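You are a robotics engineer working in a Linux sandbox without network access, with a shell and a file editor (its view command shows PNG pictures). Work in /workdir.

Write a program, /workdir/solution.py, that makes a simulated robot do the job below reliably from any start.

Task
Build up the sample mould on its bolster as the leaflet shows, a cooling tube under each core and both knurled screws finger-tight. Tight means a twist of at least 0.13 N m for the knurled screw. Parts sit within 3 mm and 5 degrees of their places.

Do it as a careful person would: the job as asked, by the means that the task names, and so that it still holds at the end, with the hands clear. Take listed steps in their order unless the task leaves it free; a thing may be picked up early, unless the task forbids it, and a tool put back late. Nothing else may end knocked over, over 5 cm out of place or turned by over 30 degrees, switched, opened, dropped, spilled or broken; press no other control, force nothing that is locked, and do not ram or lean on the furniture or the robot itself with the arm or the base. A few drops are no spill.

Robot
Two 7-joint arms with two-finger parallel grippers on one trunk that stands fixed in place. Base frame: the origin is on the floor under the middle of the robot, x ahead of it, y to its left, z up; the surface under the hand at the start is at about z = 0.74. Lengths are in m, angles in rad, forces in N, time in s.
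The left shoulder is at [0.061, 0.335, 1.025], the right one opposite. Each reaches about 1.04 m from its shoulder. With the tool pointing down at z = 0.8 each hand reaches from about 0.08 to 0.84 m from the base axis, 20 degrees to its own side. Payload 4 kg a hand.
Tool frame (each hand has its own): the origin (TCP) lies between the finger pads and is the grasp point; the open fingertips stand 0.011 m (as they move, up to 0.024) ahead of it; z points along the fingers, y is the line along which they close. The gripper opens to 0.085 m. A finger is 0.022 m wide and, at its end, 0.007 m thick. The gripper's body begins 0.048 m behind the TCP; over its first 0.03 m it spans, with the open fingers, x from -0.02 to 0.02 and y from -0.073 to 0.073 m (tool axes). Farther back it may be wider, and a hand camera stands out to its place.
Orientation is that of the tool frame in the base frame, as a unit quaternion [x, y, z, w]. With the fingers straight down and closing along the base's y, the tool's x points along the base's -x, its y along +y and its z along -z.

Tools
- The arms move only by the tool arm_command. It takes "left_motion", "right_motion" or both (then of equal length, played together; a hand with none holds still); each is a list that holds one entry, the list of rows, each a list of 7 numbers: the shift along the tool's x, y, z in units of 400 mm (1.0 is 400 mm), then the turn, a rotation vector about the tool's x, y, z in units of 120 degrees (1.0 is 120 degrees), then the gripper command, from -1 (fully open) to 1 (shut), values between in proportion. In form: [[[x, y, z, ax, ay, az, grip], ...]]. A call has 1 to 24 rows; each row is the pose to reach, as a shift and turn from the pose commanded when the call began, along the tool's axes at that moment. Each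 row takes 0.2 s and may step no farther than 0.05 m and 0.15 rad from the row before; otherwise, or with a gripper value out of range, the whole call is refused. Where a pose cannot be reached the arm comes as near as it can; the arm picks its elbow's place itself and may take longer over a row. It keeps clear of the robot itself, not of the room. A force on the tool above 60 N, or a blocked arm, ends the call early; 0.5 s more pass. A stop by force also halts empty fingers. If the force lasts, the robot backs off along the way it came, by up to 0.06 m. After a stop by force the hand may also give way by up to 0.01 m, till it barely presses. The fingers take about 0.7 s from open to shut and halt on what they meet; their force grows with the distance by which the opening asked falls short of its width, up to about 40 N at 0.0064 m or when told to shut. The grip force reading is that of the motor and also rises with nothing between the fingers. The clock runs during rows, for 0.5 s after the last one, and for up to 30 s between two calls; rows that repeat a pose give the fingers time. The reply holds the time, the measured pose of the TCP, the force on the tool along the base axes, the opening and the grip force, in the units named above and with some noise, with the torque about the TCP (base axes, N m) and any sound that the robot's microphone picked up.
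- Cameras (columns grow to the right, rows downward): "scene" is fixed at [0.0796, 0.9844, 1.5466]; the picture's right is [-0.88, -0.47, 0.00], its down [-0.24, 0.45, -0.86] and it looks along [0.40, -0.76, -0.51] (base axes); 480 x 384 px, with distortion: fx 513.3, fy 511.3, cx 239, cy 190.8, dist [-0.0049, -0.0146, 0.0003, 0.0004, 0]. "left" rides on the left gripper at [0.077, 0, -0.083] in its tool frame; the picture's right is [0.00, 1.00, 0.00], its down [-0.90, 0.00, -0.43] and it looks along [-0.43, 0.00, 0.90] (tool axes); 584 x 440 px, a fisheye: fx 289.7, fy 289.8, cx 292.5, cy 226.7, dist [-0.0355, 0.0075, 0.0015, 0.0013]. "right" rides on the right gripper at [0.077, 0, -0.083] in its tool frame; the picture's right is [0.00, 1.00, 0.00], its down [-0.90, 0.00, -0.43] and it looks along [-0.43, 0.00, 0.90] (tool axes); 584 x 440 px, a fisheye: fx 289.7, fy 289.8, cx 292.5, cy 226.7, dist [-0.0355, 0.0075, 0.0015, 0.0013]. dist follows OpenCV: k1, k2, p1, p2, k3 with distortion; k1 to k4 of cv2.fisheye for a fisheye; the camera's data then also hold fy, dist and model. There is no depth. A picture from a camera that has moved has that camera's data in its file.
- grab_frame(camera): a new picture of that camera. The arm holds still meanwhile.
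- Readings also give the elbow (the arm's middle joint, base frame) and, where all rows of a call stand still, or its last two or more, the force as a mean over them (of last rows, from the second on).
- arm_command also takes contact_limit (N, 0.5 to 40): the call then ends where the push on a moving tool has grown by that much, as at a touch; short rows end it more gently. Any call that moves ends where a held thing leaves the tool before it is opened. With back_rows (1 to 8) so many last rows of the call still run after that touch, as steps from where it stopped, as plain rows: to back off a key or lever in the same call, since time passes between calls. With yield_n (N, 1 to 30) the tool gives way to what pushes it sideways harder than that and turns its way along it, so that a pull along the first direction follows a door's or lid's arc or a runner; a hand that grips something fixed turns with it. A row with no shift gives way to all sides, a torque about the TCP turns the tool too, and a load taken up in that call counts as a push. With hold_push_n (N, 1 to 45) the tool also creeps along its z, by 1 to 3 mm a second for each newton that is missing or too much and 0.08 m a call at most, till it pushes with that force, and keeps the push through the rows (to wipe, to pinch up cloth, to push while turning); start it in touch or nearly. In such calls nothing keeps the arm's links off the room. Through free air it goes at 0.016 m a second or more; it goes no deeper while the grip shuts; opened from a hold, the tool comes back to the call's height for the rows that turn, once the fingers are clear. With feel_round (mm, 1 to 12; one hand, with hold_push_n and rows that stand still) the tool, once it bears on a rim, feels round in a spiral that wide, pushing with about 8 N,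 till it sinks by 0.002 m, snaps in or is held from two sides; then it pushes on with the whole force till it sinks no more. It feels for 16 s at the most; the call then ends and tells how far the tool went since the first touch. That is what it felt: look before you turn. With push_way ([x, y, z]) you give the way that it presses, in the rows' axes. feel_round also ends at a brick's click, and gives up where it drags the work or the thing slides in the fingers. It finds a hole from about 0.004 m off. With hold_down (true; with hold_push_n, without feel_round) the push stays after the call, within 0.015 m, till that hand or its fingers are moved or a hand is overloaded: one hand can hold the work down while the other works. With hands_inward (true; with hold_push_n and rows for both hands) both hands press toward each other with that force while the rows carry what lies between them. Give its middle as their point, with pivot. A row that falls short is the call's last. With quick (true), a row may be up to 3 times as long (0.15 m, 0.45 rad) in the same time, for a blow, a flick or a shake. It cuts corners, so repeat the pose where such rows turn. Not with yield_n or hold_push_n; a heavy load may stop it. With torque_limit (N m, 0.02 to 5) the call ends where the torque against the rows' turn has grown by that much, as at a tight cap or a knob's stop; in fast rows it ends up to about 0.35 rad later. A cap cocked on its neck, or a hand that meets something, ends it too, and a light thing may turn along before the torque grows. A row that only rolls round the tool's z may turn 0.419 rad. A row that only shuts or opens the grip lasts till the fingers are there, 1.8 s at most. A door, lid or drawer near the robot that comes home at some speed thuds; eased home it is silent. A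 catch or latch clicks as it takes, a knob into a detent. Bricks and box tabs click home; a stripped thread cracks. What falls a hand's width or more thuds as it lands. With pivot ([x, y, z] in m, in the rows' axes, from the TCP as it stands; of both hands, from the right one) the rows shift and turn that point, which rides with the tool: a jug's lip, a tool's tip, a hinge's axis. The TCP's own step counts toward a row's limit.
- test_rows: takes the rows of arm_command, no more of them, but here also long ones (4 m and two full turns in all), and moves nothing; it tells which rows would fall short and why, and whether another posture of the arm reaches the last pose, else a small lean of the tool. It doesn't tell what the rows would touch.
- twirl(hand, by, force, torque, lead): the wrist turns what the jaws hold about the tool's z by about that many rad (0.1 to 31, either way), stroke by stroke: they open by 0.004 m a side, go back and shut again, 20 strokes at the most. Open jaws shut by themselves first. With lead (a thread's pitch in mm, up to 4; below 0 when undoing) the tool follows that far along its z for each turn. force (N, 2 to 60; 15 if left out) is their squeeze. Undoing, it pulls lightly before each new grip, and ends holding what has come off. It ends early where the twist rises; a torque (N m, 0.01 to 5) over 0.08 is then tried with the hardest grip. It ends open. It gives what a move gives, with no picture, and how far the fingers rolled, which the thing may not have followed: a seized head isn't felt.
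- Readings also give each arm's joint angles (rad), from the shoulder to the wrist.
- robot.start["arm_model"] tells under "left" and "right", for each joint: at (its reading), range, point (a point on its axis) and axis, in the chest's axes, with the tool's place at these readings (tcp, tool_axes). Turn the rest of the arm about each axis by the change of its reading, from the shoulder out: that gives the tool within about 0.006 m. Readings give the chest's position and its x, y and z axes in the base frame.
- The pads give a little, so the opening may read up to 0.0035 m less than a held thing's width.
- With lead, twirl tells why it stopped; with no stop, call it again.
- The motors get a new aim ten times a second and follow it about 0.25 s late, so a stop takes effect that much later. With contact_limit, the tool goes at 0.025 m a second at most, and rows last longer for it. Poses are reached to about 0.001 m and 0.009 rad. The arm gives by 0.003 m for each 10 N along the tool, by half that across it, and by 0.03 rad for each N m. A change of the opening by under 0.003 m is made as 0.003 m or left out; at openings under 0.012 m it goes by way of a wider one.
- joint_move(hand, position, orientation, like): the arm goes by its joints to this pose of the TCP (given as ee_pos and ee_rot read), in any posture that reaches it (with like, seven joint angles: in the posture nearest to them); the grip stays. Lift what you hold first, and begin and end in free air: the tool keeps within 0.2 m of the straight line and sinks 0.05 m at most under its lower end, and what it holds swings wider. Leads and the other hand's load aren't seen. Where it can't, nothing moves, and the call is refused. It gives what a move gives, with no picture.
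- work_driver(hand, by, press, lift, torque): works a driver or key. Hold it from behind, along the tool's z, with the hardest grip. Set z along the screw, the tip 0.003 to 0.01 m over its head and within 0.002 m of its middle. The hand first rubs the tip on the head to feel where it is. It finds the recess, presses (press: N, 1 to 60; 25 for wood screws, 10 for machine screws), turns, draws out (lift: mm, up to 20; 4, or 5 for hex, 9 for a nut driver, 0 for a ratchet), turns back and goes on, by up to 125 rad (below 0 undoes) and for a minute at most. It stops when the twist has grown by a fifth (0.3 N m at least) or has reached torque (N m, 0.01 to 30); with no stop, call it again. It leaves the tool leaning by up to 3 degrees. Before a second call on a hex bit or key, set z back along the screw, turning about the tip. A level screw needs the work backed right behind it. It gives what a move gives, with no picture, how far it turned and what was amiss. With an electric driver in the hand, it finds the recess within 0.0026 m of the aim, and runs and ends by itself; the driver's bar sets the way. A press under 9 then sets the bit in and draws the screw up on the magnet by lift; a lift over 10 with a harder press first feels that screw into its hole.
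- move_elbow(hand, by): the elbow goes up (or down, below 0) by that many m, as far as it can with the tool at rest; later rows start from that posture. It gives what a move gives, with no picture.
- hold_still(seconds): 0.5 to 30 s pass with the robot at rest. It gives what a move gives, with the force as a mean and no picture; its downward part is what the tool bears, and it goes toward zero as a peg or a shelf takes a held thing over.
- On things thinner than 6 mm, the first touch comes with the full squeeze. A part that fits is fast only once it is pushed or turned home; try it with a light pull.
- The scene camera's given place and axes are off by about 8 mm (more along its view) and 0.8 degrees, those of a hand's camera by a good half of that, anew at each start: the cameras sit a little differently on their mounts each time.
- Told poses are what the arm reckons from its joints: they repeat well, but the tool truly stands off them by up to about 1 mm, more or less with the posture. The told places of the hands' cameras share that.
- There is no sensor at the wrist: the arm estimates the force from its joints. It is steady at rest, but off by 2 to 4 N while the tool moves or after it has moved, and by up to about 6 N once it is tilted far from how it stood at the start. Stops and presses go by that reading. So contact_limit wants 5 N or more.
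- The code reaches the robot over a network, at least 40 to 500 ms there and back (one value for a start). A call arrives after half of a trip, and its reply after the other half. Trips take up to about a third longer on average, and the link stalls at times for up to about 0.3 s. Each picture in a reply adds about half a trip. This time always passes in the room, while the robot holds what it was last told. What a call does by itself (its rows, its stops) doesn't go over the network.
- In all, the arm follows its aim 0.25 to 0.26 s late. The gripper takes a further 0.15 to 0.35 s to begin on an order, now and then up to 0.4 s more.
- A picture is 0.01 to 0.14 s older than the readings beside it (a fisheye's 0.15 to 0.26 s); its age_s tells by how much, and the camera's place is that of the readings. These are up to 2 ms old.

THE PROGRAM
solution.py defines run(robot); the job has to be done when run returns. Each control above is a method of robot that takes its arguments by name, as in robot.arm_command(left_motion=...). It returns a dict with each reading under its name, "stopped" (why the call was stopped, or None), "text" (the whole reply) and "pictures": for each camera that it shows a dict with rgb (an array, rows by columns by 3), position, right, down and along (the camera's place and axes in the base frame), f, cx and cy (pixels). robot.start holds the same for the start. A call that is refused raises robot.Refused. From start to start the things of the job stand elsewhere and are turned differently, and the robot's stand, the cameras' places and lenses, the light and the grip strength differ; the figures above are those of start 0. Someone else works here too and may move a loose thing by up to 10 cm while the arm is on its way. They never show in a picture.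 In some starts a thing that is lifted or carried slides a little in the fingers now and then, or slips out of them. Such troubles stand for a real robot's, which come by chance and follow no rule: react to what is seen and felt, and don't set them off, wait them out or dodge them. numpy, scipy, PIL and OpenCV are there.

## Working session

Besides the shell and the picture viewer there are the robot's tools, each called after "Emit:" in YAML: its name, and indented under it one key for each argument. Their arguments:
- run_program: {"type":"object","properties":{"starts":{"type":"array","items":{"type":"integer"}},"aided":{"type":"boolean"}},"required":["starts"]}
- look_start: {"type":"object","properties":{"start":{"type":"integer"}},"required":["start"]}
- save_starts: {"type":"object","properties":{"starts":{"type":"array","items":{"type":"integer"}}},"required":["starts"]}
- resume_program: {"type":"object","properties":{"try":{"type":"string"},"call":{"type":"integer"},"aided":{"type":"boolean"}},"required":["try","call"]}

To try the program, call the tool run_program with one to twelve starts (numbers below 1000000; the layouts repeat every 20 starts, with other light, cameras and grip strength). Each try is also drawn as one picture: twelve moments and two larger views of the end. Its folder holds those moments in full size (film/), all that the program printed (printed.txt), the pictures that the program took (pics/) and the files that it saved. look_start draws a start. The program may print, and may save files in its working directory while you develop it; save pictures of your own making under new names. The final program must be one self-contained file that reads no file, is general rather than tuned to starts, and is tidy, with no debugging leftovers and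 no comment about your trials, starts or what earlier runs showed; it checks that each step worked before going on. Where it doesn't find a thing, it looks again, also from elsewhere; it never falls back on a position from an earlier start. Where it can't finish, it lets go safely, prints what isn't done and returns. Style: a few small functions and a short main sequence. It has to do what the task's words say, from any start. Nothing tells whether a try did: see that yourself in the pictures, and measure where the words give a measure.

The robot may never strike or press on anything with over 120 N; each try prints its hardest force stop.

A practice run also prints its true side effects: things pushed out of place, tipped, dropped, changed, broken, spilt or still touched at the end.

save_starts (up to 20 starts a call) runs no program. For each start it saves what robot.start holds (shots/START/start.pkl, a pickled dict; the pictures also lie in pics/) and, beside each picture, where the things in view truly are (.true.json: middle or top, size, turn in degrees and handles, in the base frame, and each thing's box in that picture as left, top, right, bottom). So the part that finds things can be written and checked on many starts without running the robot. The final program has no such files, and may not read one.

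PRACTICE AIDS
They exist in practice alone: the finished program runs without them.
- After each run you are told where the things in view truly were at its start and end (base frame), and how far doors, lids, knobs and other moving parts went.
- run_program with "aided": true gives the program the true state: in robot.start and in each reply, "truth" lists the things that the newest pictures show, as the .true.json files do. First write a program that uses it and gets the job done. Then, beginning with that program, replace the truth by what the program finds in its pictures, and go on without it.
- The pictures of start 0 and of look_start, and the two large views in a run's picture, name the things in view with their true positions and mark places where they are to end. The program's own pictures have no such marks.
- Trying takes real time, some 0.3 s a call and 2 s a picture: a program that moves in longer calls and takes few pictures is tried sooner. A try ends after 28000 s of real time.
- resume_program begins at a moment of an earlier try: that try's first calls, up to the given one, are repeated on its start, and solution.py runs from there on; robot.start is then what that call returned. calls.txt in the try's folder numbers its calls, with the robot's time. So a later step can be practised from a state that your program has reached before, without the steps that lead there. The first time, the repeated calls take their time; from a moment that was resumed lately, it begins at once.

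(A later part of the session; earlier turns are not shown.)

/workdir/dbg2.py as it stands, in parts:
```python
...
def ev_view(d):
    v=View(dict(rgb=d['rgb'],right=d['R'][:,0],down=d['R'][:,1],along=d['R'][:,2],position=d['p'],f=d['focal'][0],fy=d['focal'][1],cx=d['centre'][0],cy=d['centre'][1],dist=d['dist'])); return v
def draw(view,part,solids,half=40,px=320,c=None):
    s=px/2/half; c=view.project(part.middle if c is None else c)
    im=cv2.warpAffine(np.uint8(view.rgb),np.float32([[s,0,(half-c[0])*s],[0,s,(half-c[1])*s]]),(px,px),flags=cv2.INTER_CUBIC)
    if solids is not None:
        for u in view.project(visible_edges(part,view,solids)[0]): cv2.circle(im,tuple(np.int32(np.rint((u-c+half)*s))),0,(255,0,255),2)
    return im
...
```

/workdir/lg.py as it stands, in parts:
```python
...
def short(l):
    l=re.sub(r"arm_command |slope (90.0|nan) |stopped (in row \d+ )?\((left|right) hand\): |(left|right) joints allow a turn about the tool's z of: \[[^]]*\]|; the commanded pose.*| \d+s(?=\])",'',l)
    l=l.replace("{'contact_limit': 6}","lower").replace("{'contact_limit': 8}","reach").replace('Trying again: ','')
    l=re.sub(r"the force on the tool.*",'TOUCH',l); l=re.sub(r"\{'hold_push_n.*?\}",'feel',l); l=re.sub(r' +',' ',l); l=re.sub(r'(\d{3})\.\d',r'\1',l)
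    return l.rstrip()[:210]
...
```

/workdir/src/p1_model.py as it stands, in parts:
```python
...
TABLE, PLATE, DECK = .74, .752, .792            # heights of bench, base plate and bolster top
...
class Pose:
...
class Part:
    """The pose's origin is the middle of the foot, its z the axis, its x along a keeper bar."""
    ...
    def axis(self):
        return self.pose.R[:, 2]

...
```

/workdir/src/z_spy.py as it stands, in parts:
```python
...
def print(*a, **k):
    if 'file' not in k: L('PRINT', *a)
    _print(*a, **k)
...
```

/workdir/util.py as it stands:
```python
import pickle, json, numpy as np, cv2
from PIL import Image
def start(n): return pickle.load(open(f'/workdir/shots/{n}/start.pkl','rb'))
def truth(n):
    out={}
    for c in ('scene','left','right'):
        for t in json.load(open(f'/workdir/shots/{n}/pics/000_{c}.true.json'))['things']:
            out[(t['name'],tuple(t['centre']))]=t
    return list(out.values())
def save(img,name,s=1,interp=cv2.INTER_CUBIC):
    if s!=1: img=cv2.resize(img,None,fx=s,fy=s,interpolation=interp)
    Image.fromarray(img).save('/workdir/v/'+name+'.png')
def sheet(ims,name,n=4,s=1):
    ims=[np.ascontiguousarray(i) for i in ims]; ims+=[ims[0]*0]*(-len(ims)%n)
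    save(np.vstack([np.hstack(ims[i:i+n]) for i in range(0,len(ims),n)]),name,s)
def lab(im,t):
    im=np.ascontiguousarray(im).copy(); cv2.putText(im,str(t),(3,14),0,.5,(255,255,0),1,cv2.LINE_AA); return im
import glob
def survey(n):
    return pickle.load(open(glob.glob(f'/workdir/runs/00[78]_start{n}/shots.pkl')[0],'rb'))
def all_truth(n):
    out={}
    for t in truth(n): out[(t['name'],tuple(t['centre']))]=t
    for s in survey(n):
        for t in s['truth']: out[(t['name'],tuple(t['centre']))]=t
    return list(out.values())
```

```bash
cd /workdir && cat src/p6_bench.py src/p7_task.py src/z_spy.py build.sh
```

```text
# ------------------------------------------------------------------ the bench

class Trouble(Exception):
    """A step did not go as planned."""


class Bench:
    """What is known of the things on the bench, and the arms that work there."""

    def __init__(self, robot):
        self.arms = [Arm(robot, 'left'), Arm(robot, 'right')]
        self.bolster, self.leaflet, self.surveys = None, None, 0
        self.racks, self.loose, self.seated = [], [], []

    def arm_beside(self, point):
        return self.arms[int(point[1] < 0)]

    def solids(self, without=None):
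        solids = [FLOOR, *self.racks]
        if self.bolster is not None:
            solids += bolster_solids(self.bolster)
        if self.leaflet is not None:
            solids += leaflet_solids(self.leaflet)
        return np.array(solids + [s for part in self.loose + self.seated if part is not without for s in part.solids()])

    def ceiling(self):
        """A height that is safely over all but the leaflet."""
        return max([DECK] + [part.hull()[:, 2].max() for part in self.loose + self.seated]) + .018

    def seat(self, name, xy):
        return Part(name, Pose(placed(self.bolster, xy, DECK + KINDS[name].home), rot_z(self.bolster[2] + np.pi / 2)))

    def missing(self, name):
        return len(KINDS[name].seats) - sum(part.name == name for part in self.loose + self.seated)

    def has_room(self, part):
        """Whether the part can be where it seems: on the bench, and not inside something else."""
        offset = part.middle[:2] - self.bolster[:2]
        return ((BENCH[0] < offset) & (offset < BENCH[1])).all() and distances(part.middle[None], self.solids()).min() > .003

    def take_stock(self, views):
        """Finds the leaflet, the racks and the loose parts anew in these views."""
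        low, high = BENCH + self.bolster[:2] + [(-.03, -.02), (0, .02)]
        for view in views:
            view.classify(self.bolster).ignore(part.hull() for part in self.seated)
        self.leaflet, self.loose = spot_leaflet(views, self.bolster), []
        if self.leaflet is not None:
            views = [view.ignore([leaflet_hull(self.leaflet)]) for view in views]
        self.racks, rated = spot_racks(views, low, high), []
        for colour, guess in spot_parts(views, low, high, list(filter(self.missing, KINDS))):
            if self.has_room(guess):
                nearest = sorted(views, key=lambda view: np.linalg.norm(view.pose.p - guess.middle))[:6]
                showing = [view for view in nearest if sample(view.clear, view.project(guess.hull()[None])).min() > .99]
                part, edges = fit_edges(guess, showing[:3] or nearest[:1], self.solids(), .005, level=True)
                rated.append((colour + 2 * edges.sum() / max(len(edges), 2), part))
        for score, part in sorted(rated, key=lambda pair: -pair[0]):
            if score > 1.25 and self.missing(part.name) and self.has_room(part):
                self.loose.append(part)

    def shows_stranger(self, views, point):
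        """Whether the views show, close to the point, a thing that is not known to be there."""
        hulls = [part.hull() for part in self.loose + self.seated]
        hulls += [leaflet_hull(self.leaflet)] * (self.leaflet is not None)
        views = [view.classify(self.bolster).ignore(hulls) for view in views]
        points, maps = level_map(views, point[:2] - .08, point[:2] + .08, TABLE + .01)
        offset = points[..., :2] - self.bolster[:2]
        unknown = distances(points.reshape(-1, 3), near(self.solids()[1:], point, .2)).min(0, initial=1) > .012
        strange = (sum(maps) > .6) & unknown.reshape(offset.shape[:2]) & ((BENCH[0] + .02 < offset) & (offset < BENCH[1] - .04)).all(-1)
        return ndimage.binary_erosion(strange, np.ones((4, 4))).any()


def travel(bench, arm, pose):
    """Goes to the pose by the joints; over a higher place midway where the way is not clear."""
    def room(route):
        joints = [arm.joints] + [arm.posture(stop) for stop in route]
        if any(angles is None for angles in joints):
            return -1
        way = np.vstack([np.linspace(a, b, int(abs(b - a).max() / .1) + 6)[1:-1] for a, b in pairwise(joints)])
        return min(.009, *(clearances(arm.forward(angles).apply(shape), solids, 1).min() for angles in way))

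    if arm.posture(pose) is None:
        raise Trouble('a pose is out of reach')
    shape, solids = arm.shape(), bench.solids()
    midway = arm.forward((arm.joints + arm.posture(pose)) / 2)
    way_out = UP + .6 * unit(arm.shoulder - midway.p)
    routes = [[pose]] + [[Pose(midway.p + lift * way_out, midway.R), pose] for lift in (.03, .07, .13, .22)]
    for stop in next((route for route in routes if room(route) >= .009), None) or max(routes, key=room):
        stopped = arm.jump(stop)
        if stopped:
            raise Trouble(stopped)


def park(bench, arm):
    pose = Pose(arm.shoulder + rot_z(1.5 * arm.sign) @ (.33, 0, .05), facing(1.5 * arm.sign))
    if np.linalg.norm(arm.pose.p - pose.p) > .02:
        travel(bench, arm, pose)


def hover(bench, arm, pose):
    """The pose raised until hand and load are over everything, and leaning if the arm is too short."""
    pose = pose.raised(max(0, bench.ceiling() - pose.apply(arm.shape())[:, 2].min()))
    if arm.posture(pose) is None:
        return Pose(pose.p, Rotation.from_rotvec(-.07 * rot_z(arm.azimuth(pose.p))[:, 1]).as_matrix() @ pose.R)
    return pose


def look_from(bench, arm, eyes, heading=None, tilts=(5, 15, 25, 35, 45)):
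    """Views from those of the places to which the arm can bring its camera."""
    views = []
    park(bench, bench.arms[arm is bench.arms[0]])
    for eye in eyes:
        headings = [heading] * (heading is not None) + [arm.azimuth(eye) + turn for turn in (0, .8, -.8, 1.6, -1.6)]
        for R in (facing(way, np.radians(tilt)) for way in headings for tilt in tilts):
            pose = hover(bench, arm, Pose(eye - R @ LENS, R))
            if arm.posture(pose) is not None and clearances(pose.apply(arm.shape()), bench.solids(), 1).min() > .012:
                travel(bench, arm, pose)
                views.append(arm.look())
                break
    return views


def find_bolster(bench, robot):
    """The rough pose of the bolster, from the first pictures or else from new ones."""
    score, pose = spot_bolster([View(robot.start['pictures'][arm.side]) for arm in bench.arms])
    for x, y in product((.45, .6), (.1, -.1, .3, -.3)):
        if score > .45:
            return pose
        eye = np.array([x, y, 1.15])
        score, pose = spot_bolster(look_from(bench, bench.arm_beside(eye), [eye]))
    raise Trouble('the bolster was not found')


def measure_bolster(bench):
    """Calibrates each hand's camera on the bolster, which also gives its exact pose."""
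    poses = []
    for arm in bench.arms:
        views = look_from(bench, arm, placed(bench.bolster, SQUARE * (.1, .1), 1.115))
        middle = placed(bench.bolster, (0, 0), .92)
        middle -= rot_z(arm.azimuth(middle))[:, 0] * max(0, np.hypot(*(middle - arm.shoulder)[:2]) - .68)
        for heading in arm.azimuth(middle) + np.array([-2.1, -.7, .7, 2.1]):
            views += look_from(bench, arm, [middle + facing(heading) @ LENS], heading, tilts=[0])
        arm.mount, pose, misfit = calibrate(views, bench.bolster)
        if misfit > .4:
            raise Trouble('the cameras could not be calibrated')
        poses.append(pose)
    bench.bolster = np.mean(poses, 0)
    for arm, pose in zip(bench.arms, poses):
        arm.bias[:2] = (pose - bench.bolster)[:2]


def survey(bench):
    """Looks the whole bench over, each time from somewhat different places."""
    shift = rot_z(2.4 * bench.surveys)[:2, 0] * .04 * (bench.surveys > 0)
    views = []
    for arm in bench.arms[::-1]:
        places = [(x, y * arm.sign) for i, x in enumerate((-.15, .01, .17)) for y in (.46, .27, .08)[::(-1) ** i]]
        views += look_from(bench, arm, placed(bench.bolster, places + shift, 1.115))
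    bench.take_stock(views)
    bench.surveys += 1


def inspect(bench, arm, part, heading):
    """Two close views of the part, and the part as they show it; None if it is not there."""
    top = part.hull()[:, 2].max()
    eyes = [np.r_[part.middle[:2], top + .14] + side * rot_z(heading)[:, 1] for side in (.045, -.045)]
    views = look_from(bench, arm, eyes, heading, tilts=(0, 12, 24, 36, 48))
    guesses = [part]
    if part.lying:
        guesses += [lying(part.name, part.middle, bearing(part.axis) + turn, np.radians(slope))
                    for turn in (0, np.pi) for slope in part.kind.rests]
    fits = [fit_edges(guess, views, bench.solids(part), .007) for guess in guesses if len(views) == 2]
    found, edges = max(fits, key=lambda fit: fit[1].min(), default=(None, np.zeros(1)))
    return views, found if edges.min() > .38 else None
# ------------------------------------------------------------------ the job

def rise(bench, arm):
    arm.slide(hover(bench, arm, arm.pose))


def let_go(bench, arm):
    """Opens the fingers just enough, lifts the hand clear and opens them wide."""
    arm.grip(min(arm.width + RELEASE + MM, OPEN))
    arm.load = None
    rise(bench, arm)
    arm.grip(OPEN)


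def check_grip(move):
    if abs(move.arm.width - move.width) > .003:
        raise Trouble(f'the {move.part.kind.title} is not in the fingers')


def reach_for(bench, arm, pose, opening):
    """Brings the open fingers down on both sides of a part."""
    arm.grip(opening)
    travel(bench, arm, hover(bench, arm, pose))
    if arm.slide(pose, step=.004, contact_limit=8) and arm.pose.p[2] > pose.p[2] + .002:
        raise Trouble('the fingers met something on their way down')


def pick_up(bench, move):
    arm = move.arm
    park(bench, bench.arms[arm is bench.arms[0]])
    reach_for(bench, arm, move.pick, move.width + APPROACH)
    arm.grip(0)
    check_grip(move)
    bench.loose.remove(move.part)
    arm.load = Part(move.part.name, move.pick.inverse() @ move.part.pose)
    rise(bench, arm)
    check_grip(move)


def lower(move, place):
    """Lowers the held part till it bears; true if it has come down as far as it should."""
    move.arm.slide(move.arm.pose.raised(place.p[2] - .003 - move.arm.pose.p[2]), step=.002, contact_limit=6)
    check_grip(move)
    return move.arm.pose.p[2] < place.p[2] + .003


def set_down(bench, move, place):
    """Puts the held part down on the bench."""
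    travel(bench, move.arm, hover(bench, move.arm, place))
    move.arm.slide(place.raised(.02))
    lower(move, place)
    let_go(bench, move.arm)


def insert(bench, move):
    """Eases the held part into its seat, feeling for the hole if it lands on the rim."""
    arm, kind, place = move.arm, move.part.kind, Pose(move.place.p + move.arm.bias, move.place.R)
    travel(bench, arm, hover(bench, arm, place))
    arm.slide(place.raised(kind.rim - kind.home + .007))
    for _ in range(4):
        if lower(move, place):
            return let_go(bench, arm)
        arm.slide(hold_push_n=12, feel_round=4, push_way=(-UP @ arm.pose.R).tolist())
    rise(bench, arm)
    set_down(bench, move, move.pick)
    raise Trouble(f'the {kind.title} did not go in')


def next_move(bench, seat):
    """The best move toward filling the seat, planned from a close look at the part."""
    wanted = [part for part in bench.loose if part.name == seat.name]
    moves = filter(None, (plan(bench, part, seat) for part in wanted))
    move = min(moves, key=lambda move: move.cost + 2 * (not move.seats), default=None)
    if move is None:
        gaps = {part: distances(np.vstack([one.hull() for one in wanted]), part.solids()).min()
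                for part in bench.loose if wanted and part not in wanted}
        moves = (plan(bench, part, seat) for part in sorted(gaps, key=gaps.get) if gaps[part] < .08)
        move = next(filter(None, moves), None)
    if move is None:
        raise Trouble(f'no {seat.kind.title} can be reached')
    views, part = inspect(bench, move.arm, move.part, bearing(move.pick.R[:, 0]))
    if part is None:
        raise Trouble(f'a {move.part.kind.title} is no longer where it was')
    if abs(part.bottom - TABLE) < .003:
        part = Part(part.name, part.pose.raised(TABLE - part.bottom))
    bench.loose[bench.loose.index(move.part)] = part
    if bench.shows_stranger(views, part.middle):
        raise Trouble('something has been moved')
    return plan(bench, part, seat) or next_move(bench, seat)


def tighten(bench, screw):
    """Twirls a screw that stands in its hole down until it is tight."""
    head = Pose(screw.at(.0245 + fingertip(screw.kind.width)), np.eye(3))
    poses = {arm: head @ Pose(np.zeros(3), facing(arm.azimuth(head.p))) for arm in bench.arms}
    arm = min(poses, key=lambda arm: np.linalg.norm(head.p - arm.shoulder))
    park(bench, bench.arms[arm is bench.arms[0]])
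    reach_for(bench, arm, poses[arm], screw.kind.width + .008)
    for _ in range(4):
        arm.read(arm.robot.twirl(hand=arm.side, by=31, force=15, torque=.25, lead=1.5))
        if 'twist' in arm.text:
            break
    rise(bench, arm)
    arm.grip(OPEN)


def install(bench, seat):
    """Brings a part of its kind into the seat, and sees that it sits there."""
    for _ in range(6):
        try:
            move = next_move(bench, seat)
            pick_up(bench, move)
            if not move.seats:
                set_down(bench, move, move.place)
                bench.loose.append(move.goal)
                continue
            insert(bench, move)
            _, part = inspect(bench, move.arm, seat, bearing(move.place.R[:, 0]))
            if part is None or abs(part.pose.p - seat.pose.p).max() > .004:
                raise Trouble(f'the {seat.kind.title} does not sit in its place')
            bench.seated.append(seat)
            return part
        except Trouble as trouble:
            print('Trying again:', trouble)
            for arm in bench.arms:
                if arm.opening < OPEN:
                    let_go(bench, arm)
            survey(bench)
    raise Trouble(f'a {seat.kind.title} could not be put in')


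def run(robot):
    bench = Bench(robot)
    try:
        bench.bolster = find_bolster(bench, robot)
        measure_bolster(bench)
        survey(bench)
        for name, kind in KINDS.items():
            for xy in kind.seats:
                part = install(bench, bench.seat(name, xy))
                if name == 'screw':
                    tighten(bench, part)
    except Trouble as trouble:
        print('Not done:', trouble)
    for arm in bench.arms:
        park(bench, arm)


# ---- development wrapper
import time as _time, pickle as _pickle, traceback as _tb
_log = open('log.txt', 'w'); _ev = []; _S = {'truth': [], 'pic': -1, 't': 0, 'n': 0}
def L(*a): print(f"[{_S['n']} {_S['t']:.0f}s]", *a, file=_log, flush=True)
def _r(x, k=1e3, d=1): return np.round(np.asarray(x, float) * k, d).tolist()
_NM = {'brass cooling tube': 'tube', 'mould core': 'core', 'bronze stripper ring': 'ring', 'keeper bar': 'keeper', 'copper sprue puller': 'puller', 'thick guide pillar': 'thick', 'thin guide pillar': 'thin', 'knurled screw': 'screw'}
def _true(part):
    ts = [t for t in _S['truth'] if _NM.get(t['name']) == part.name]
    if not ts: return ''
    t = min(ts, key=lambda t: np.linalg.norm(t['centre'] - part.middle))
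    return f"err {_r(part.middle - t['centre'])} tilt {t.get('tilt')}"
class _Spy:
    def __init__(s, robot): s._r = robot; s.start = robot.start; s.Refused = robot.Refused
    def __getattr__(s, name):
        def call(**kw):
            try: r = getattr(s._r, name)(**kw)
            except s._r.Refused as e:
                L('REFUSED', name, e); raise
            _S['n'] += 1; _S['t'] = r.get('t', _S['t'])
            if r.get('truth') and r.get('pictures'): _S['truth'] = r['truth']
            side = kw.get('hand') or ('left' if 'left_motion' in kw else 'right' if 'right_motion' in kw else None)
            opts = {k: v for k, v in kw.items() if k not in ('hand', 'position', 'orientation', 'like', 'left_motion', 'right_motion', 'push_way')}
            if side and (opts or r.get('stopped')):
                L('   ', name, side[0], opts, _r(r[side + '_ee_pos']), 'F', r[side + '_force'], 'w', r[side + '_grip_width'], '|', (r.get('stopped') or '')[:60])
                if name == 'twirl' or 'feel_round' in kw: L('       ', ' '.join(l for l in r['text'].split('\n') if not l.startswith(('left_', 'right_', 'chest', 't:')))[:600])
            return r
        return call
def _wrap(name, after=None, before=None):
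    f = globals()[name]
    def g(*a, **k):
        if before: before(*a, **k)
        t = _time.process_time(); r = f(*a, **k); _S['cpu'] = _time.process_time() - t
        if after: after(r, *a, **k)
        return r
    globals()[name] = g
def _ins(r, bench, arm, part, heading):
    views, found = r
    if found: L('inspect', part.name, 'shift', _r(found.middle - part.middle), 'slope', _r(np.arcsin(found.axis[2]), 57.3), 'edges', _r(fit_edges(found, views, bench.solids(part), .001)[1], 1, 2), _true(found))
    else: L('inspect', part.name, 'NOT FOUND', _r(fit_edges(part, views, bench.solids(part), .007)[1], 1, 2), _true(part))
    _ev.append(dict(n=_S['n'], part=(part.name, part.pose.p, part.pose.R), found=found and (found.pose.p, found.pose.R), solids=bench.solids(part), truth=_S['truth'], bolster=bench.bolster,
                    views=[dict(rgb=np.uint8(v.rgb), p=v.pose.p, R=v.pose.R, focal=v.focal, centre=v.centre, dist=v.dist) for v in views]))
_wrap('inspect', _ins)
_wrap('calibrate', lambda r, *a: L('calibrate', _r(r[0]), _r(r[1]), round(r[2], 2)))
_wrap('survey', lambda r, b: L('survey', f"cpu {_S['cpu']:.0f}", 'missing', {k: b.missing(k) for k in KINDS if b.missing(k)}, 'lying', [(p.name, _r(p.middle[:2], d=0)) for p in b.loose if p.lying], 'leaflet', b.leaflet is not None and _r(b.leaflet), len(b.racks)))
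_wrap('pick_up', before=lambda b, m: L('PICK', m.part.name, m.arm.side, 'cost %.2f' % m.cost, 'at', _r(m.pick.p), 'tilt', _r(np.arccos(-m.pick.R[2, 2]), 57.3, 0), 'head', _r(bearing(m.pick.R[:, 0]), 57.3, 0), '->', _r(m.place.p), _r(np.arccos(-m.place.R[2, 2]), 57.3, 0), _r(bearing(m.place.R[:, 0]), 57.3, 0)),
      after=lambda r, b, m: L('    held w', m.arm.width))
_hand = []
def _inhand(arm, tag):
    r = arm.robot.grab_frame(camera=arm.side); v = View(r['pictures'][arm.side], arm.mount)
    p = Part(arm.load.name, arm.pose @ arm.load.pose); L('    in hand', tag, _true(p))
    _ev.append(dict(n=_S['n'], hand=(arm.pose.p, arm.pose.R, arm.width), part=(p.name, p.pose.p, p.pose.R), truth=_S['truth'], views=[dict(rgb=np.uint8(v.rgb), p=v.pose.p, R=v.pose.R, focal=v.focal, centre=v.centre, dist=v.dist)]))
_travel = travel
def travel(bench, arm, pose):
    _travel(bench, arm, pose)
    if arm.load is not None: arm.read(arm.robot.hold_still(seconds=.5)); _inhand(arm, 'over')
_print = print
def print(*a, **k):
    if 'file' not in k: L('PRINT', *a)
    _print(*a, **k)
_sv = survey
def survey(b):
    if b.surveys >= 4: raise SystemError('too many surveys')
    _sv(b)
_run = run
def run(robot):
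    try: _run(_Spy(robot))
    except Exception:
        L(_tb.format_exc()); _print(_tb.format_exc()[-300:])
    finally:
        _print('calls', _S['n'], 't', _S['t'], 'cpu', round(_time.process_time())); _pickle.dump(_ev, open('ev.pkl', 'wb'))
#!/bin/bash
cd /workdir; out=solution.py; : > $out
first=1; for f in src/p[0-9]_*.py; do [ $first = 1 ] || printf '\n\n' >> $out; first=0; cat $f >> $out; done
for x in "$@"; do cat src/z_$x.py >> $out; done
python -c "import ast;ast.parse(open('solution.py').read())" && wc -l $out
```

```bash
cd /workdir && cat lg.py ed.py && ls runs | tail -30 && cat dbg2.py
```

```text
import re,sys,glob
def short(l):
    l=re.sub(r"arm_command |slope (90.0|nan) |stopped (in row \d+ )?\((left|right) hand\): |(left|right) joints allow a turn about the tool's z of: \[[^]]*\]|; the commanded pose.*| \d+s(?=\])",'',l)
    l=l.replace("{'contact_limit': 6}","lower").replace("{'contact_limit': 8}","reach").replace('Trying again: ','')
    l=re.sub(r"the force on the tool.*",'TOUCH',l); l=re.sub(r"\{'hold_push_n.*?\}",'feel',l); l=re.sub(r' +',' ',l); l=re.sub(r'(\d{3})\.\d',r'\1',l)
    return l.rstrip()[:210]
if __name__=='__main__':
  before=int(sys.argv[2]) if len(sys.argv)>2 else 3
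  for d in sorted(glob.glob(f'runs/{sys.argv[1]}')):
    L=[l for l in open(d+'/log.txt') if l.startswith('[') and 'held w' not in l]; keep=set(); last=None
    for i,l in enumerate(L):
        if 'PRINT' in l or 'REFUSED' in l:
            msg=l.split(']',1)[1]
            if msg!=last or 'survey' not in L[i-1]: keep|=set(range(max(0,i-before),i+1))
            last=msg
    print('==',d)
    for i in sorted(keep):
        if 'survey' not in L[i] or i==min(j for j in keep if j>=i): print(short(L[i]))
def sub(f,*pairs):
    p=f'/workdir/src/{f}.py'; s=open(p).read()
    for a,b in zip(pairs[::2],pairs[1::2]):
        assert s.count(a)>=1,(f,a[:60]); s=s.replace(a,b)
    open(p,'w').write(s)
def swap(f,start,end,new):
    p=f'/workdir/src/{f}.py'; s=open(p).read(); a=s.index(start); b=s.index(end,a+1) if end else len(s)
    open(p,'w').write(s[:a]+new+s[b:])
007_start6
007_start7
007_start8
007_start9
008_start10
008_start11
008_start12
008_start13
008_start14
008_start15
008_start16
008_start17
008_start18
008_start19
009_start2
010_start19
010_start6
011_start6
012_start12
012_start19
013_start0
013_start1
013_start2
013_start3
013_start4
013_start5
013_start6
013_start7
013_start8
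013_start9
import time,sys,re,os
for f in ('p1_model','p2_vision','p3_fit','p4_arm','p5_plan','p6_bench'): exec(open(f'/workdir/src/{f}.py').read())
import util; from util import start,truth,save,sheet,lab,pickle,json,glob,Image,all_truth
NM={'brass cooling tube':'tube','mould core':'core','bronze stripper ring':'ring','keeper bar':'keeper','copper sprue puller':'puller','thick guide pillar':'thick','thin guide pillar':'thin','knurled screw':'screw'}
class Rb: pass
def new_bench(n=0):
    r=Rb(); r.start=start(n%20); return Bench(r)
def run_views(run,a,b):
    cal=[json.loads(m) for m in re.findall(r'calibrate (\[.*?\]) ',open(run+'/log.txt').read())]; V=[]
    for f in sorted(glob.glob(run+'/pics/*.png')):
        k,side=os.path.basename(f)[:-4].split('_')
        if a<=int(k)<=b and side!='scene':
            d=json.load(open(f[:-4]+'.json')); d['rgb']=np.array(Image.open(f).convert('RGB'))
            V.append(View(d,np.array(cal[side=='right'])*1e-3)); V[-1].k=int(k)
    return V
def ev_view(d):
    v=View(dict(rgb=d['rgb'],right=d['R'][:,0],down=d['R'][:,1],along=d['R'][:,2],position=d['p'],f=d['focal'][0],fy=d['focal'][1],cx=d['centre'][0],cy=d['centre'][1],dist=d['dist'])); return v
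def draw(view,part,solids,half=40,px=320,c=None):
    s=px/2/half; c=view.project(part.middle if c is None else c)
    im=cv2.warpAffine(np.uint8(view.rgb),np.float32([[s,0,(half-c[0])*s],[0,s,(half-c[1])*s]]),(px,px),flags=cv2.INTER_CUBIC)
    if solids is not None:
        for u in view.project(visible_edges(part,view,solids)[0]): cv2.circle(im,tuple(np.int32(np.rint((u-c+half)*s))),0,(255,0,255),2)
    return im
def topmap(solids,c,half=.1,px=320,pts=None):
    g=grid(c[:2]-half,c[:2]+half,2*half/px,TABLE)[::-1,::-1]; S=np.array(solids)[1:]
    d=distances(g.reshape(-1,3),S); h=np.where(d<0,S[:,6:7],TABLE).max(0).reshape(g.shape[:2])
    im=cv2.applyColorMap(np.uint8(np.clip((h-TABLE)/.1,0,1)**.6*255),cv2.COLORMAP_VIRIDIS)[...,::-1].copy()
    if pts is not None:
        for p in pts: cv2.circle(im,(int((c[1]+half-p[1])/2/half*px),int((c[0]+half-p[0])/2/half*px)),1,(255,0,0),-1)
    return im[:px,:px]
```

```bash
cd /workdir && python lg.py '013_start[7-9]' 6 | cut -c1-220 | head -150
```

```text
== runs/013_start7
[407] inspect screw shift [0.4, -1.1, -2.5] slope 2.4 edges [0.55, 0.54]
[407] PICK screw right cost 0.24 at [693, -214, 766] tilt 2.0 head 0.0 -> [600, -546, 766] 0.0 1.0
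[410] r reach [692, -214, 766] F [0.5, 0.2, 0.4] w 0.03 |
[415] in hand over
[417] r lower [600, -546, 766] F [0.0, 1.9, 4.4] w 0.0196 |
[426] inspect screw NOT FOUND [0.32, 0.38]
[426] PRINT a knurled screw is no longer where it was
[619] r lower [660, -507, 814] F [0.4, 1.8, -1.8] w 0.02 | TOUCH
[628] inspect thick shift [0.0, 0.6, 1.1] edges [0.6, 0.57] err [0.4, -0.0, 1.1] tilt 0
[628] PICK thick right cost 0.00 at [660, -506, 814] tilt 0.0 head -15.0 -> [660, -506, 814] 0.0 -15.0
[631] r reach [660, -506, 813] F [-0.6, 1.4, 0.3] w 0.0304 |
[636] in hand over err [0.2, -1.5, -0.9] tilt 1
[638] r lower [660, -506, 813] F [-0.4, 1.4, 2.0] w 0.02 |
[641] PRINT Not done: a knurled screw could not be put in
== runs/013_start8
[323] l lower [530, -11.7, 828] F [-1.3, 2.2, 5.1] w 0.026 |
[332] inspect core shift [0.3, -0.0, -0.3] edges [0.54, 0.46] err [-0.3, 0.8, -0.8] tilt 0
[338] inspect keeper shift [-0.5, -0.2, 0.2] edges [0.6, 0.56] err [-0.4, 0.3, 0.2] tilt 0
[338] PICK keeper left cost 0.62 at [554, 528, 765] tilt 12.0 head -56.0 -> [605, 56.3, 817] 12.0 -90.0
[341] l reach [553, 528, 765] F [-0.1, 1.4, 1.3] w 0.0543 |
[344] joint_move l {} [619, 52.1, 899] F [5.0, -1.0, 13.3] w 0.0 | the held thing left the tool; the comma
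[344] PRINT the held thing left the tool
[419] l lower [605, 4.8, 818] F [0.8, 0.7, -1.4] w 0.0441 | TOUCH
[428] inspect keeper shift [0.7, -1.7, 0.0] edges [0.57, 0.6] err [0.1, 0.2, 0.0] tilt 180
[435] inspect keeper shift [0.2, -0.1, 0.5] edges [0.58, 0.63] err [-0.9, 0.3, 0.5] tilt 0
[435] PICK keeper right cost 0.82 at [759, -415, 765] tilt 12.0 head -103 -> [533, 5.4, 817] 12.0 90.0
[438] r reach [759, -415, 765] F [-1.6, -0.8, 0.1] w 0.054 |
[441] joint_move r {} [586, -41.5, 892] F [0.6, -1.5, 1.8] w 0.0152 | the held thing left the tool; the comm
[441] PRINT the held thing left the tool
[499] survey cpu 13 missing {} lying [('screw', [558, -274]), ('screw', [641, -250])] leaflet [768, 48.8, -139] 2
[506] inspect ring shift [0.3, -0.2, -0.7] edges [0.74, 0.73] err [-1.2, 0.5, -0.7] tilt 0
[506] PICK ring right cost 0.33 at [720, -234, 764] tilt 0.0 head 0.0 -> [678, -346, 764] 0.0 0.0
[509] r reach [721, -233, 764] F [1.1, -1.2, 0.3] w 0.0503 |
[514] in hand over err [0.3, 0.8, 0.3] tilt 0
[516] r lower [678, -346, 764] F [1.2, -2.3, 0.8] w 0.0384 | TOUCH
[519] PRINT no keeper bar can be reached
== runs/013_start9
[304] l lower [534, -74.2, 827] F [-1.4, -0.2, 1.2] w 0.0253 | TOUCH
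[313] inspect core shift [0.1, -0.2, 0.4] edges [0.6, 0.52] err [0.9, 0.6, -0.1] tilt 0
[319] inspect core shift [0.1, -0.2, -0.5] edges [0.64, 0.58] err [1.0, 0.5, -1.0] tilt 0
[319] PICK core left cost 0.14 at [689, 219, 788] tilt 12.0 head -15.0 -> [532, -160, 828] 12.0 -60.0
[322] l reach [688, 218, 789] F [0.3, -0.7, -0.7] w 0.0352 |
[324] l {} [688, 219, 862] F [0.9, 0.0, -0.8] w 0.0 | the held thing left the tool;
[324] PRINT the core is not in the fingers
[496] r reach [606, -119, 839] F [-0.7, -0.8, -0.1] w 0.0281 |
[497] twirl r {'by': 31, 'force': 15, 'torque': 0.25, 'lead': 1.5} [605, -119, 836] F [0.0, -1.0, -0.8] w 0.0297 |
[497] fingers rolled: 15.882 strokes: 6
[498] twirl r {'by': 31, 'force': 15, 'torque': 0.25, 'lead': 1.5} [605, -119, 834] F [-0.2, -0.7, 0.0] w 0.0297 | the twist at the wrist rose to the torque asked for
[498] fingers rolled: 8.954 strokes: 5 stopped: the twist at the wrist rose to the torque asked for
[506] inspect screw shift [1.5, 0.6, -7.6] slope 7.0 edges [0.53, 0.53] err [4.4, 3.1, -6.6] tilt 73
[506] PRINT no knurled screw can be reached
[561] survey cpu 11 missing {} lying [('screw', [564, -566])] leaflet [735, -21.6, 0.0] 2
[568] inspect screw shift [1.3, 0.8, -7.3] slope 9.2 edges [0.55, 0.53] err [4.3, 2.8, -6.3] tilt 73
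[568] PRINT no knurled screw can be reached
[623] survey cpu 10 missing {} lying [('screw', [564, -565])] leaflet [735, -21.6, 0.0] 2
[630] inspect screw shift [0.9, 0.4, -7.1] slope 6.6 edges [0.52, 0.56] err [4.0, 3.3, -6.1] tilt 73
[630] PRINT no knurled screw can be reached
```

```bash
cd /workdir && ls runs/013_start9 runs/013_start9/film && cat runs/013_start9/printed.txt | tail -20; ls start0/pics; cat start0/pics/000_scene.true.json 2>/dev/null | head -50
```

```text
runs/013_start9:
calls.txt
ev.pkl
film
film.png
log.txt
pics
printed.txt
solution.py

runs/013_start9/film:
00_0s.png
01_45s.png
02_87s.png
03_149s.png
04_225s.png
05_316s.png
06_436s.png
07_609s.png
08_793s.png
09_994s.png
10_1192s.png
11_1388s.png
Trying again: the core is not in the fingers
solution.py:1124: RuntimeWarning: invalid value encountered in arcsin
  if found: L('inspect', part.name, 'shift', _r(found.middle - part.middle), 'slope', _r(np.arcsin(found.axis[2]), 57.3), 'edges', _r(fit_edges(found, views, bench.solids(part), .001)[1], 1, 2), _true(found))
Trying again: no knurled screw can be reached
Trying again: no knurled screw can be reached
Trying again: no knurled screw can be reached
h, bench.seat(name, xy))
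  File "solution.py", line 1066, in install
    survey(bench)
    ~~~~~~^^^^^^^
  File "solution.py", line 1148, in survey
    if b.surveys >= 4: raise SystemError('too many surveys')
                       ^^^^^^^^^^^^^^^^^^^^^^^^^^^^^^^^^^^^^
SystemError: too many surveys

calls 630 t 1387.6 cpu 70
000_left.json
000_left.png
000_right.json
000_right.png
000_scene.json
000_scene.png
```

View /workdir/start0/pics/000_left.png

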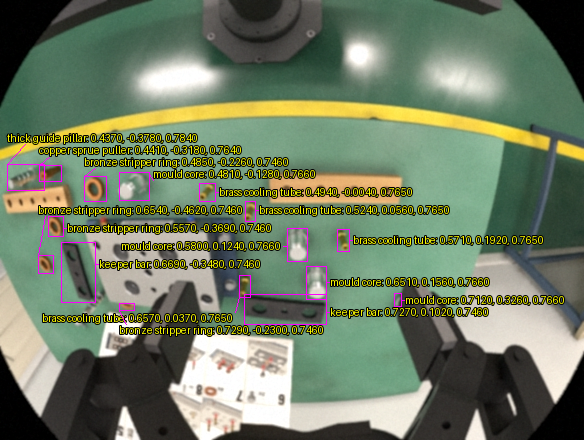

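View /workdir/runs/013_start9/film.png

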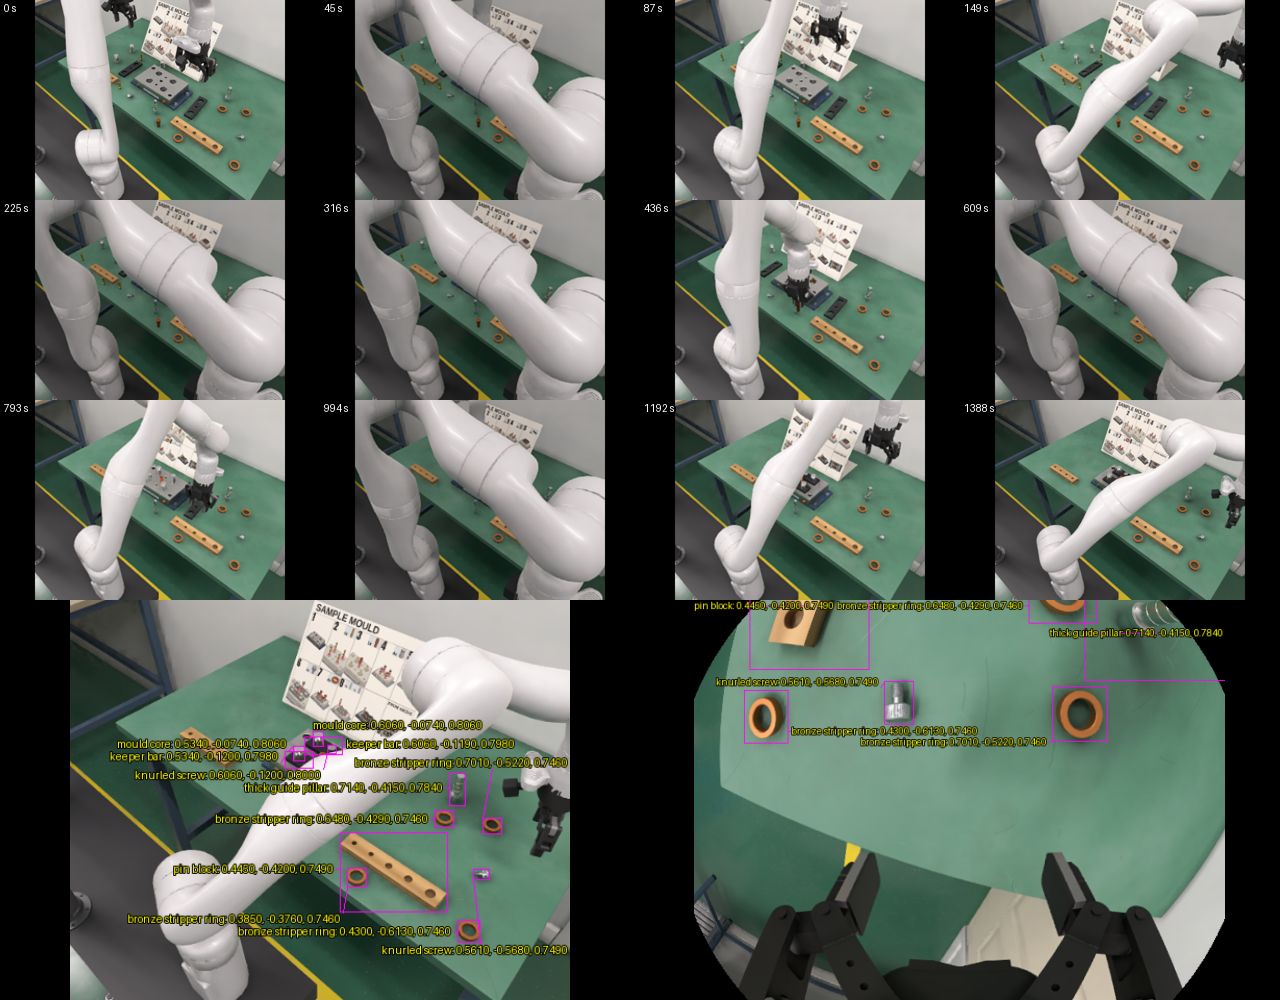

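```bash
cd /workdir && cat util.py | head -70; python - <<'E'
import util,numpy as np
for n in range(20):
    try:
        T=util.all_truth(n)
    except Exception as e: print(e); break
    T=T if isinstance(T,list) else list(T.values())
    print(n,[(t['name'][:14].split()[-1],np.round(np.array(t['centre'])*1e3).astype(int).tolist(),t.get('tilt')) for t in T if t.get('tilt',0)>10 or 'screw' in t['name']])
E
```

```text
import pickle, json, numpy as np, cv2
from PIL import Image
def start(n): return pickle.load(open(f'/workdir/shots/{n}/start.pkl','rb'))
def truth(n):
    out={}
    for c in ('scene','left','right'):
        for t in json.load(open(f'/workdir/shots/{n}/pics/000_{c}.true.json'))['things']:
            out[(t['name'],tuple(t['centre']))]=t
    return list(out.values())
def save(img,name,s=1,interp=cv2.INTER_CUBIC):
    if s!=1: img=cv2.resize(img,None,fx=s,fy=s,interpolation=interp)
    Image.fromarray(img).save('/workdir/v/'+name+'.png')
def sheet(ims,name,n=4,s=1):
    ims=[np.ascontiguousarray(i) for i in ims]; ims+=[ims[0]*0]*(-len(ims)%n)
    save(np.vstack([np.hstack(ims[i:i+n]) for i in range(0,len(ims),n)]),name,s)
def lab(im,t):
    im=np.ascontiguousarray(im).copy(); cv2.putText(im,str(t),(3,14),0,.5,(255,255,0),1,cv2.LINE_AA); return im
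import glob
def survey(n):
    return pickle.load(open(glob.glob(f'/workdir/runs/00[78]_start{n}/shots.pkl')[0],'rb'))
def all_truth(n):
    out={}
    for t in truth(n): out[(t['name'],tuple(t['centre']))]=t
    for s in survey(n):
        for t in s['truth']: out[(t['name'],tuple(t['centre']))]=t
    return list(out.values())
0 []
1 [('screw', [687, -132, 749], 73)]
2 []
3 []
4 []
5 []
6 []
7 [('screw', [629, -417, 749], 73)]
8 []
9 [('screw', [561, -568, 749], 73)]
10 []
11 []
12 []
13 []
14 [('screw', [281, -158, 749], 73)]
15 []
16 [('cooling', [446, 230, 746], 93)]
17 [('screw', [750, -27, 749], 73)]
18 []
19 []
```

```bash
cd /workdir && cat > st.py <<'E'
import sys,glob,re
for d in sorted(glob.glob('runs/'+sys.argv[1])):
    out=[];cur=None
    for l in open(d+'/log.txt'):
        if 'PICK' in l:
            m=re.search(r'(\d+)s\] PICK (\w+) (\w)',l); cur=[m[2]]; out.append(cur); cur.append(m[1]+'s')
        elif cur is not None:
            if 'in hand' in l and 'err' in l:
                e=eval(re.search(r'err (\[.*?\])',l)[1]); t=re.search(r'tilt (\S+)',l)[1]
                if max(map(abs,e))>2.2 or t not in('0','1','180','179'): cur.append(f'{e}t{t}')
            if 'feel_round' in l: cur.append('feel')
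            if 'left the tool' in l and 'PRINT' not in l: cur.append('SLIP-'+('joint' if 'joint_move' in l else 'row'))
            if 'PRINT' in l: cur.append('!'+l.split('PRINT')[1].replace('Trying again:','').strip()[:28])
    print(d, len(out)); print('   ',' | '.join(' '.join(c) if len(c)>2 else c[0] for c in out))
E
python st.py '01[23]_start*'
```

```text
runs/012_start12 12
    tube | tube | tube | tube | puller | core | core | core | core | keeper | keeper | screw 666s !Not done: a pose is out of r
runs/012_start19 19
    tube 193s feel | tube | tube | tube | puller | core | core | core | core | keeper | keeper 569s feel | screw 612s feel | screw | ring | ring | ring | ring | thick | thin
runs/013_start0 11
    tube 254s feel | tube 318s feel | tube | tube | puller | core | core | core | core | keeper 724s SLIP-row !the keeper bar is not in the | keeper 862s feel
runs/013_start1 14
    tube 206s feel | tube | tube | tube | puller | core | core 464s feel | core | core | keeper 612s [-0.1, 0.0, 1.7]t3 | keeper 660s [-0.3, 0.0, 2.1]t4 | thick 712s !no knurled screw can be reac !no knurled screw can be reac | screw | screw 948s !no knurled screw can be reac !no knurled screw can be reac
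runs/013_start2 17
    tube | tube 255s feel | tube | tube | puller | core | core | core | core | keeper 600s [0.1, 0.6, 1.9]t2 feel | keeper 647s feel | screw 720s SLIP-joint !stopped (left hand): the hel | ring | thin 897s SLIP-joint !stopped (right hand): the he | screw 1012s feel | thin 1206s [-1.7, 1.1, 4.2]t90 !a knurled screw is no longer | thin 1346s [1.4, 0.5, 1.1]t91 !a knurled screw is no longer
runs/013_start3 5
    tube | tube | tube | tube | puller 344s SLIP-joint !stopped (right hand): the he !a sprue puller is no longer  !no sprue puller can be reach !a sprue puller is no longer 
runs/013_start4 7
    tube 217s feel | tube 277s SLIP-row !the cooling tube is not in t | tube | tube | tube 491s !the cooling tube is not in t | tube 615s [-0.1, 1.1, 1.3]t87 | tube
runs/013_start5 14
    tube | tube | tube | tube | puller | core | core | core | core | keeper | keeper | screw | screw | screw
runs/013_start6 14
    tube | tube | tube | tube | puller | core | core 470s !a core is no longer where it | core | core | keeper 700s SLIP-row !the keeper bar is not in the | keeper | keeper 871s feel | screw 937s SLIP-row !the knurled screw is not in  | screw
runs/013_start7 19
    tube | tube 268s feel | tube 322s feel | tube | puller 429s feel | core | core 530s feel | core | core | keeper | keeper 718s [0.4, -0.2, 1.2]t3 | screw 787s !a knurled screw is no longer | screw | thick | thin | thick | thick | thick | thick 1302s !Not done: a knurled screw co
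runs/013_start8 13
    tube | tube | tube | tube 323s feel | puller | core | core | core | core | keeper 575s SLIP-joint !stopped (left hand): the hel | keeper 694s [0.1, 1.4, 3.7]t174 | keeper 748s SLIP-joint !stopped (right hand): the he | ring 870s !no keeper bar can be reached !no keeper bar can be reached
runs/013_start9 13
    tube | tube | tube | tube 368s feel | puller | core | core 508s feel | core | core 614s SLIP-row !the core is not in the finge | core | keeper | keeper 846s [-0.2, -0.5, 2.2]t3 feel | screw 923s [45.5, 448.4, 115.5]t73 feel !no knurled screw can be reac !no knurled screw can be reac !no knurled screw can be reac
```

```bash
cd /workdir && for n in 0 2 3 4 6; do echo == $n; grep -E "left the tool|survey|REFUSED|PICK" runs/013_start$n/log.txt | grep -v PRINT | grep -B1 -A2 -E "left the tool|REFUSED" | python -c "
import sys,lg
for l in sys.stdin: print(lg.short(l)[:170])"; done
```

```text
== 0
[346] PICK keeper right cost 0.59 at [644, -344, 765] tilt 12.0 head -6.0 -> [656, -143, 817] 12.0 90.0
[351] r {} [643, -345, 837] F [0.6, 2.0, -2.0] w 0.0 | the held thing left the tool;
[409] survey cpu 12 missing {} lying [('screw', [833, -425]), ('screw', [452, -459])] leaflet [792, -89.0, -104] 2
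[416] PICK keeper right cost 0.59 at [643, -344, 765] tilt 12.0 head -6.0 -> [656, -143, 817] 12.0 90.0
[438] REFUSED joint_move it found no way there; nothing moved
== 2
[398] PICK screw left cost 0.43 at [450, -113, 767] tilt 15.0 head -1.0 -> [599, 123, 769] 0.0 2.0
[405] joint_move l {} [505, -54.3, 875] F [3.2, 4.0, 0.9] w 0.0 | the held thing left the tool; the comma
[464] survey cpu 9 missing {} lying [('screw', [591, -475]), ('screw', [592, -478])] leaflet [747, -170, 104] 2
[477] PICK ring right cost 0.33 at [578, -554, 764] tilt 0.0 head -30.0 -> [539, -616, 764] 0.0 -30.0
[496] PICK thin right cost 0.00 at [539, -415, 814] tilt 0.0 head -15.0 -> [639, -356, 814] 0.0 0.0
[502] joint_move r {} [603, -381, 925] F [-0.3, 0.0, -2.4] w 0.0 | the held thing left the tool; the comm
[560] survey cpu 10 missing {} lying [('screw', [550, -289]), ('screw', [591, -477]), ('thin', [561, -314])] leaflet [747, -171, 104] 2
[567] PICK screw right cost 0.57 at [598, -450, 764] tilt 55.0 head -106 -> [607, -135, 833] 32.0 -90.0
== 3
[212] PICK puller right cost 0.02 at [435, -444, 793] tilt 0.0 head -15.0 -> [621, -69.1, 821] 0.0 30.0
[218] joint_move r {} [621, -85.5, 900] F [-2.0, 0.9, -0.6] w 0.0 | the held thing left the tool; the comm
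[276] survey cpu 14 missing {} lying [('screw', [558, -565]), ('screw', [670, -244])] leaflet [779, -55.2, -34.9] 2
[338] survey cpu 15 missing {'puller': 1} lying [('screw', [561, -563]), ('screw', [669, -245])] leaflet [779, -56.7, -34.9] 2
== 4
[139] PICK tube right cost 0.07 at [442, 104, 789] tilt 0.0 head 45.0 -> [556, -114, 821] 0.0 30.0
[144] r {} [442, 104, 881] F [-2.6, 0.0, -0.2] w 0.0 | the held thing left the tool;
[202] survey cpu 16 missing {} lying [('tube', [406, 110]), ('screw', [346, -449]), ('screw', [309, -380])] leaflet [710, -131, 104] 2
[209] PICK tube right cost 0.07 at [379, 50.6, 793] tilt 0.0 head 45.0 -> [556, -114, 821] 0.0 30.0
--
[348] PICK tube left cost 0.59 at [597, 206, 761] tilt 62.0 head 12.0 -> [578, 173, 795] 38.0 120
[354] REFUSED joint_move it found no way there; nothing moved
== 6
[401] PICK keeper left cost 0.60 at [581, 457, 765] tilt 12.0 head 14.0 -> [556, 54.1, 817] 12.0 -90.0
[406] l {} [581, 456, 834] F [-1.0, 0.2, -0.7] w 0.0225 | the held thing left the tool;
[465] survey cpu 13 missing {} lying [('screw', [671, -171]), ('screw', [407, -76.0])] leaflet [725, 17.1, -34.9] 2
[471] PICK keeper left cost 0.60 at [581, 455, 765] tilt 12.0 head 10.0 -> [556, 54.1, 817] 12.0 -90.0
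--
[524] PICK screw right cost 0.33 at [673, -197, 767] tilt 56.0 head 97.0 -> [556, 12.2, 833] 32.0 -90.0
[529] r {} [674, -196, 835] F [-2.5, -3.4, 0.1] w 0.0 | the held thing left the tool;
[587] survey cpu 8 missing {} lying [('screw', [679, -230]), ('screw', [404, -76.0])] leaflet [725, 15.6, -34.9] 2
[593] PICK screw left cost 0.38 at [384, -61.8, 770] tilt 40.0 head -31.0 -> [559, 41.1, 833] 32.0 75.0
[598] REFUSED joint_move it found no way there; nothing moved
```

```bash
cd /workdir && export OMP_NUM_THREADS=1 OPENBLAS_NUM_THREADS=1 && cat > t22.py <<'E'
from dbg2 import *
ims=[]
for run in ('013_start9','013_start7','013_start1','013_start5'):
    ev=[e for e in pickle.load(open(f'runs/{run}/ev.pkl','rb')) if e['part'][0]=='screw' and 'hand' not in e and e['part'][2][2,2]<.9]
    for e in ev[:3]:
        f=e['found'] or e['part'][1:]; p=Part('screw',Pose(*f))
        if run=='013_start9' and len(ims)>=4: break
        for d in e['views']: ims.append(lab(draw(ev_view(d),p,e['solids'],half=45,px=300),f"{run[4:]} {e['n']} {np.degrees(np.arcsin(p.axis[2])):.0f} b{(p.bottom-TABLE)*1e3:.1f}"))
sheet(ims[:20],'a',4)
E
python t22.py
```

```text
(no output)
```

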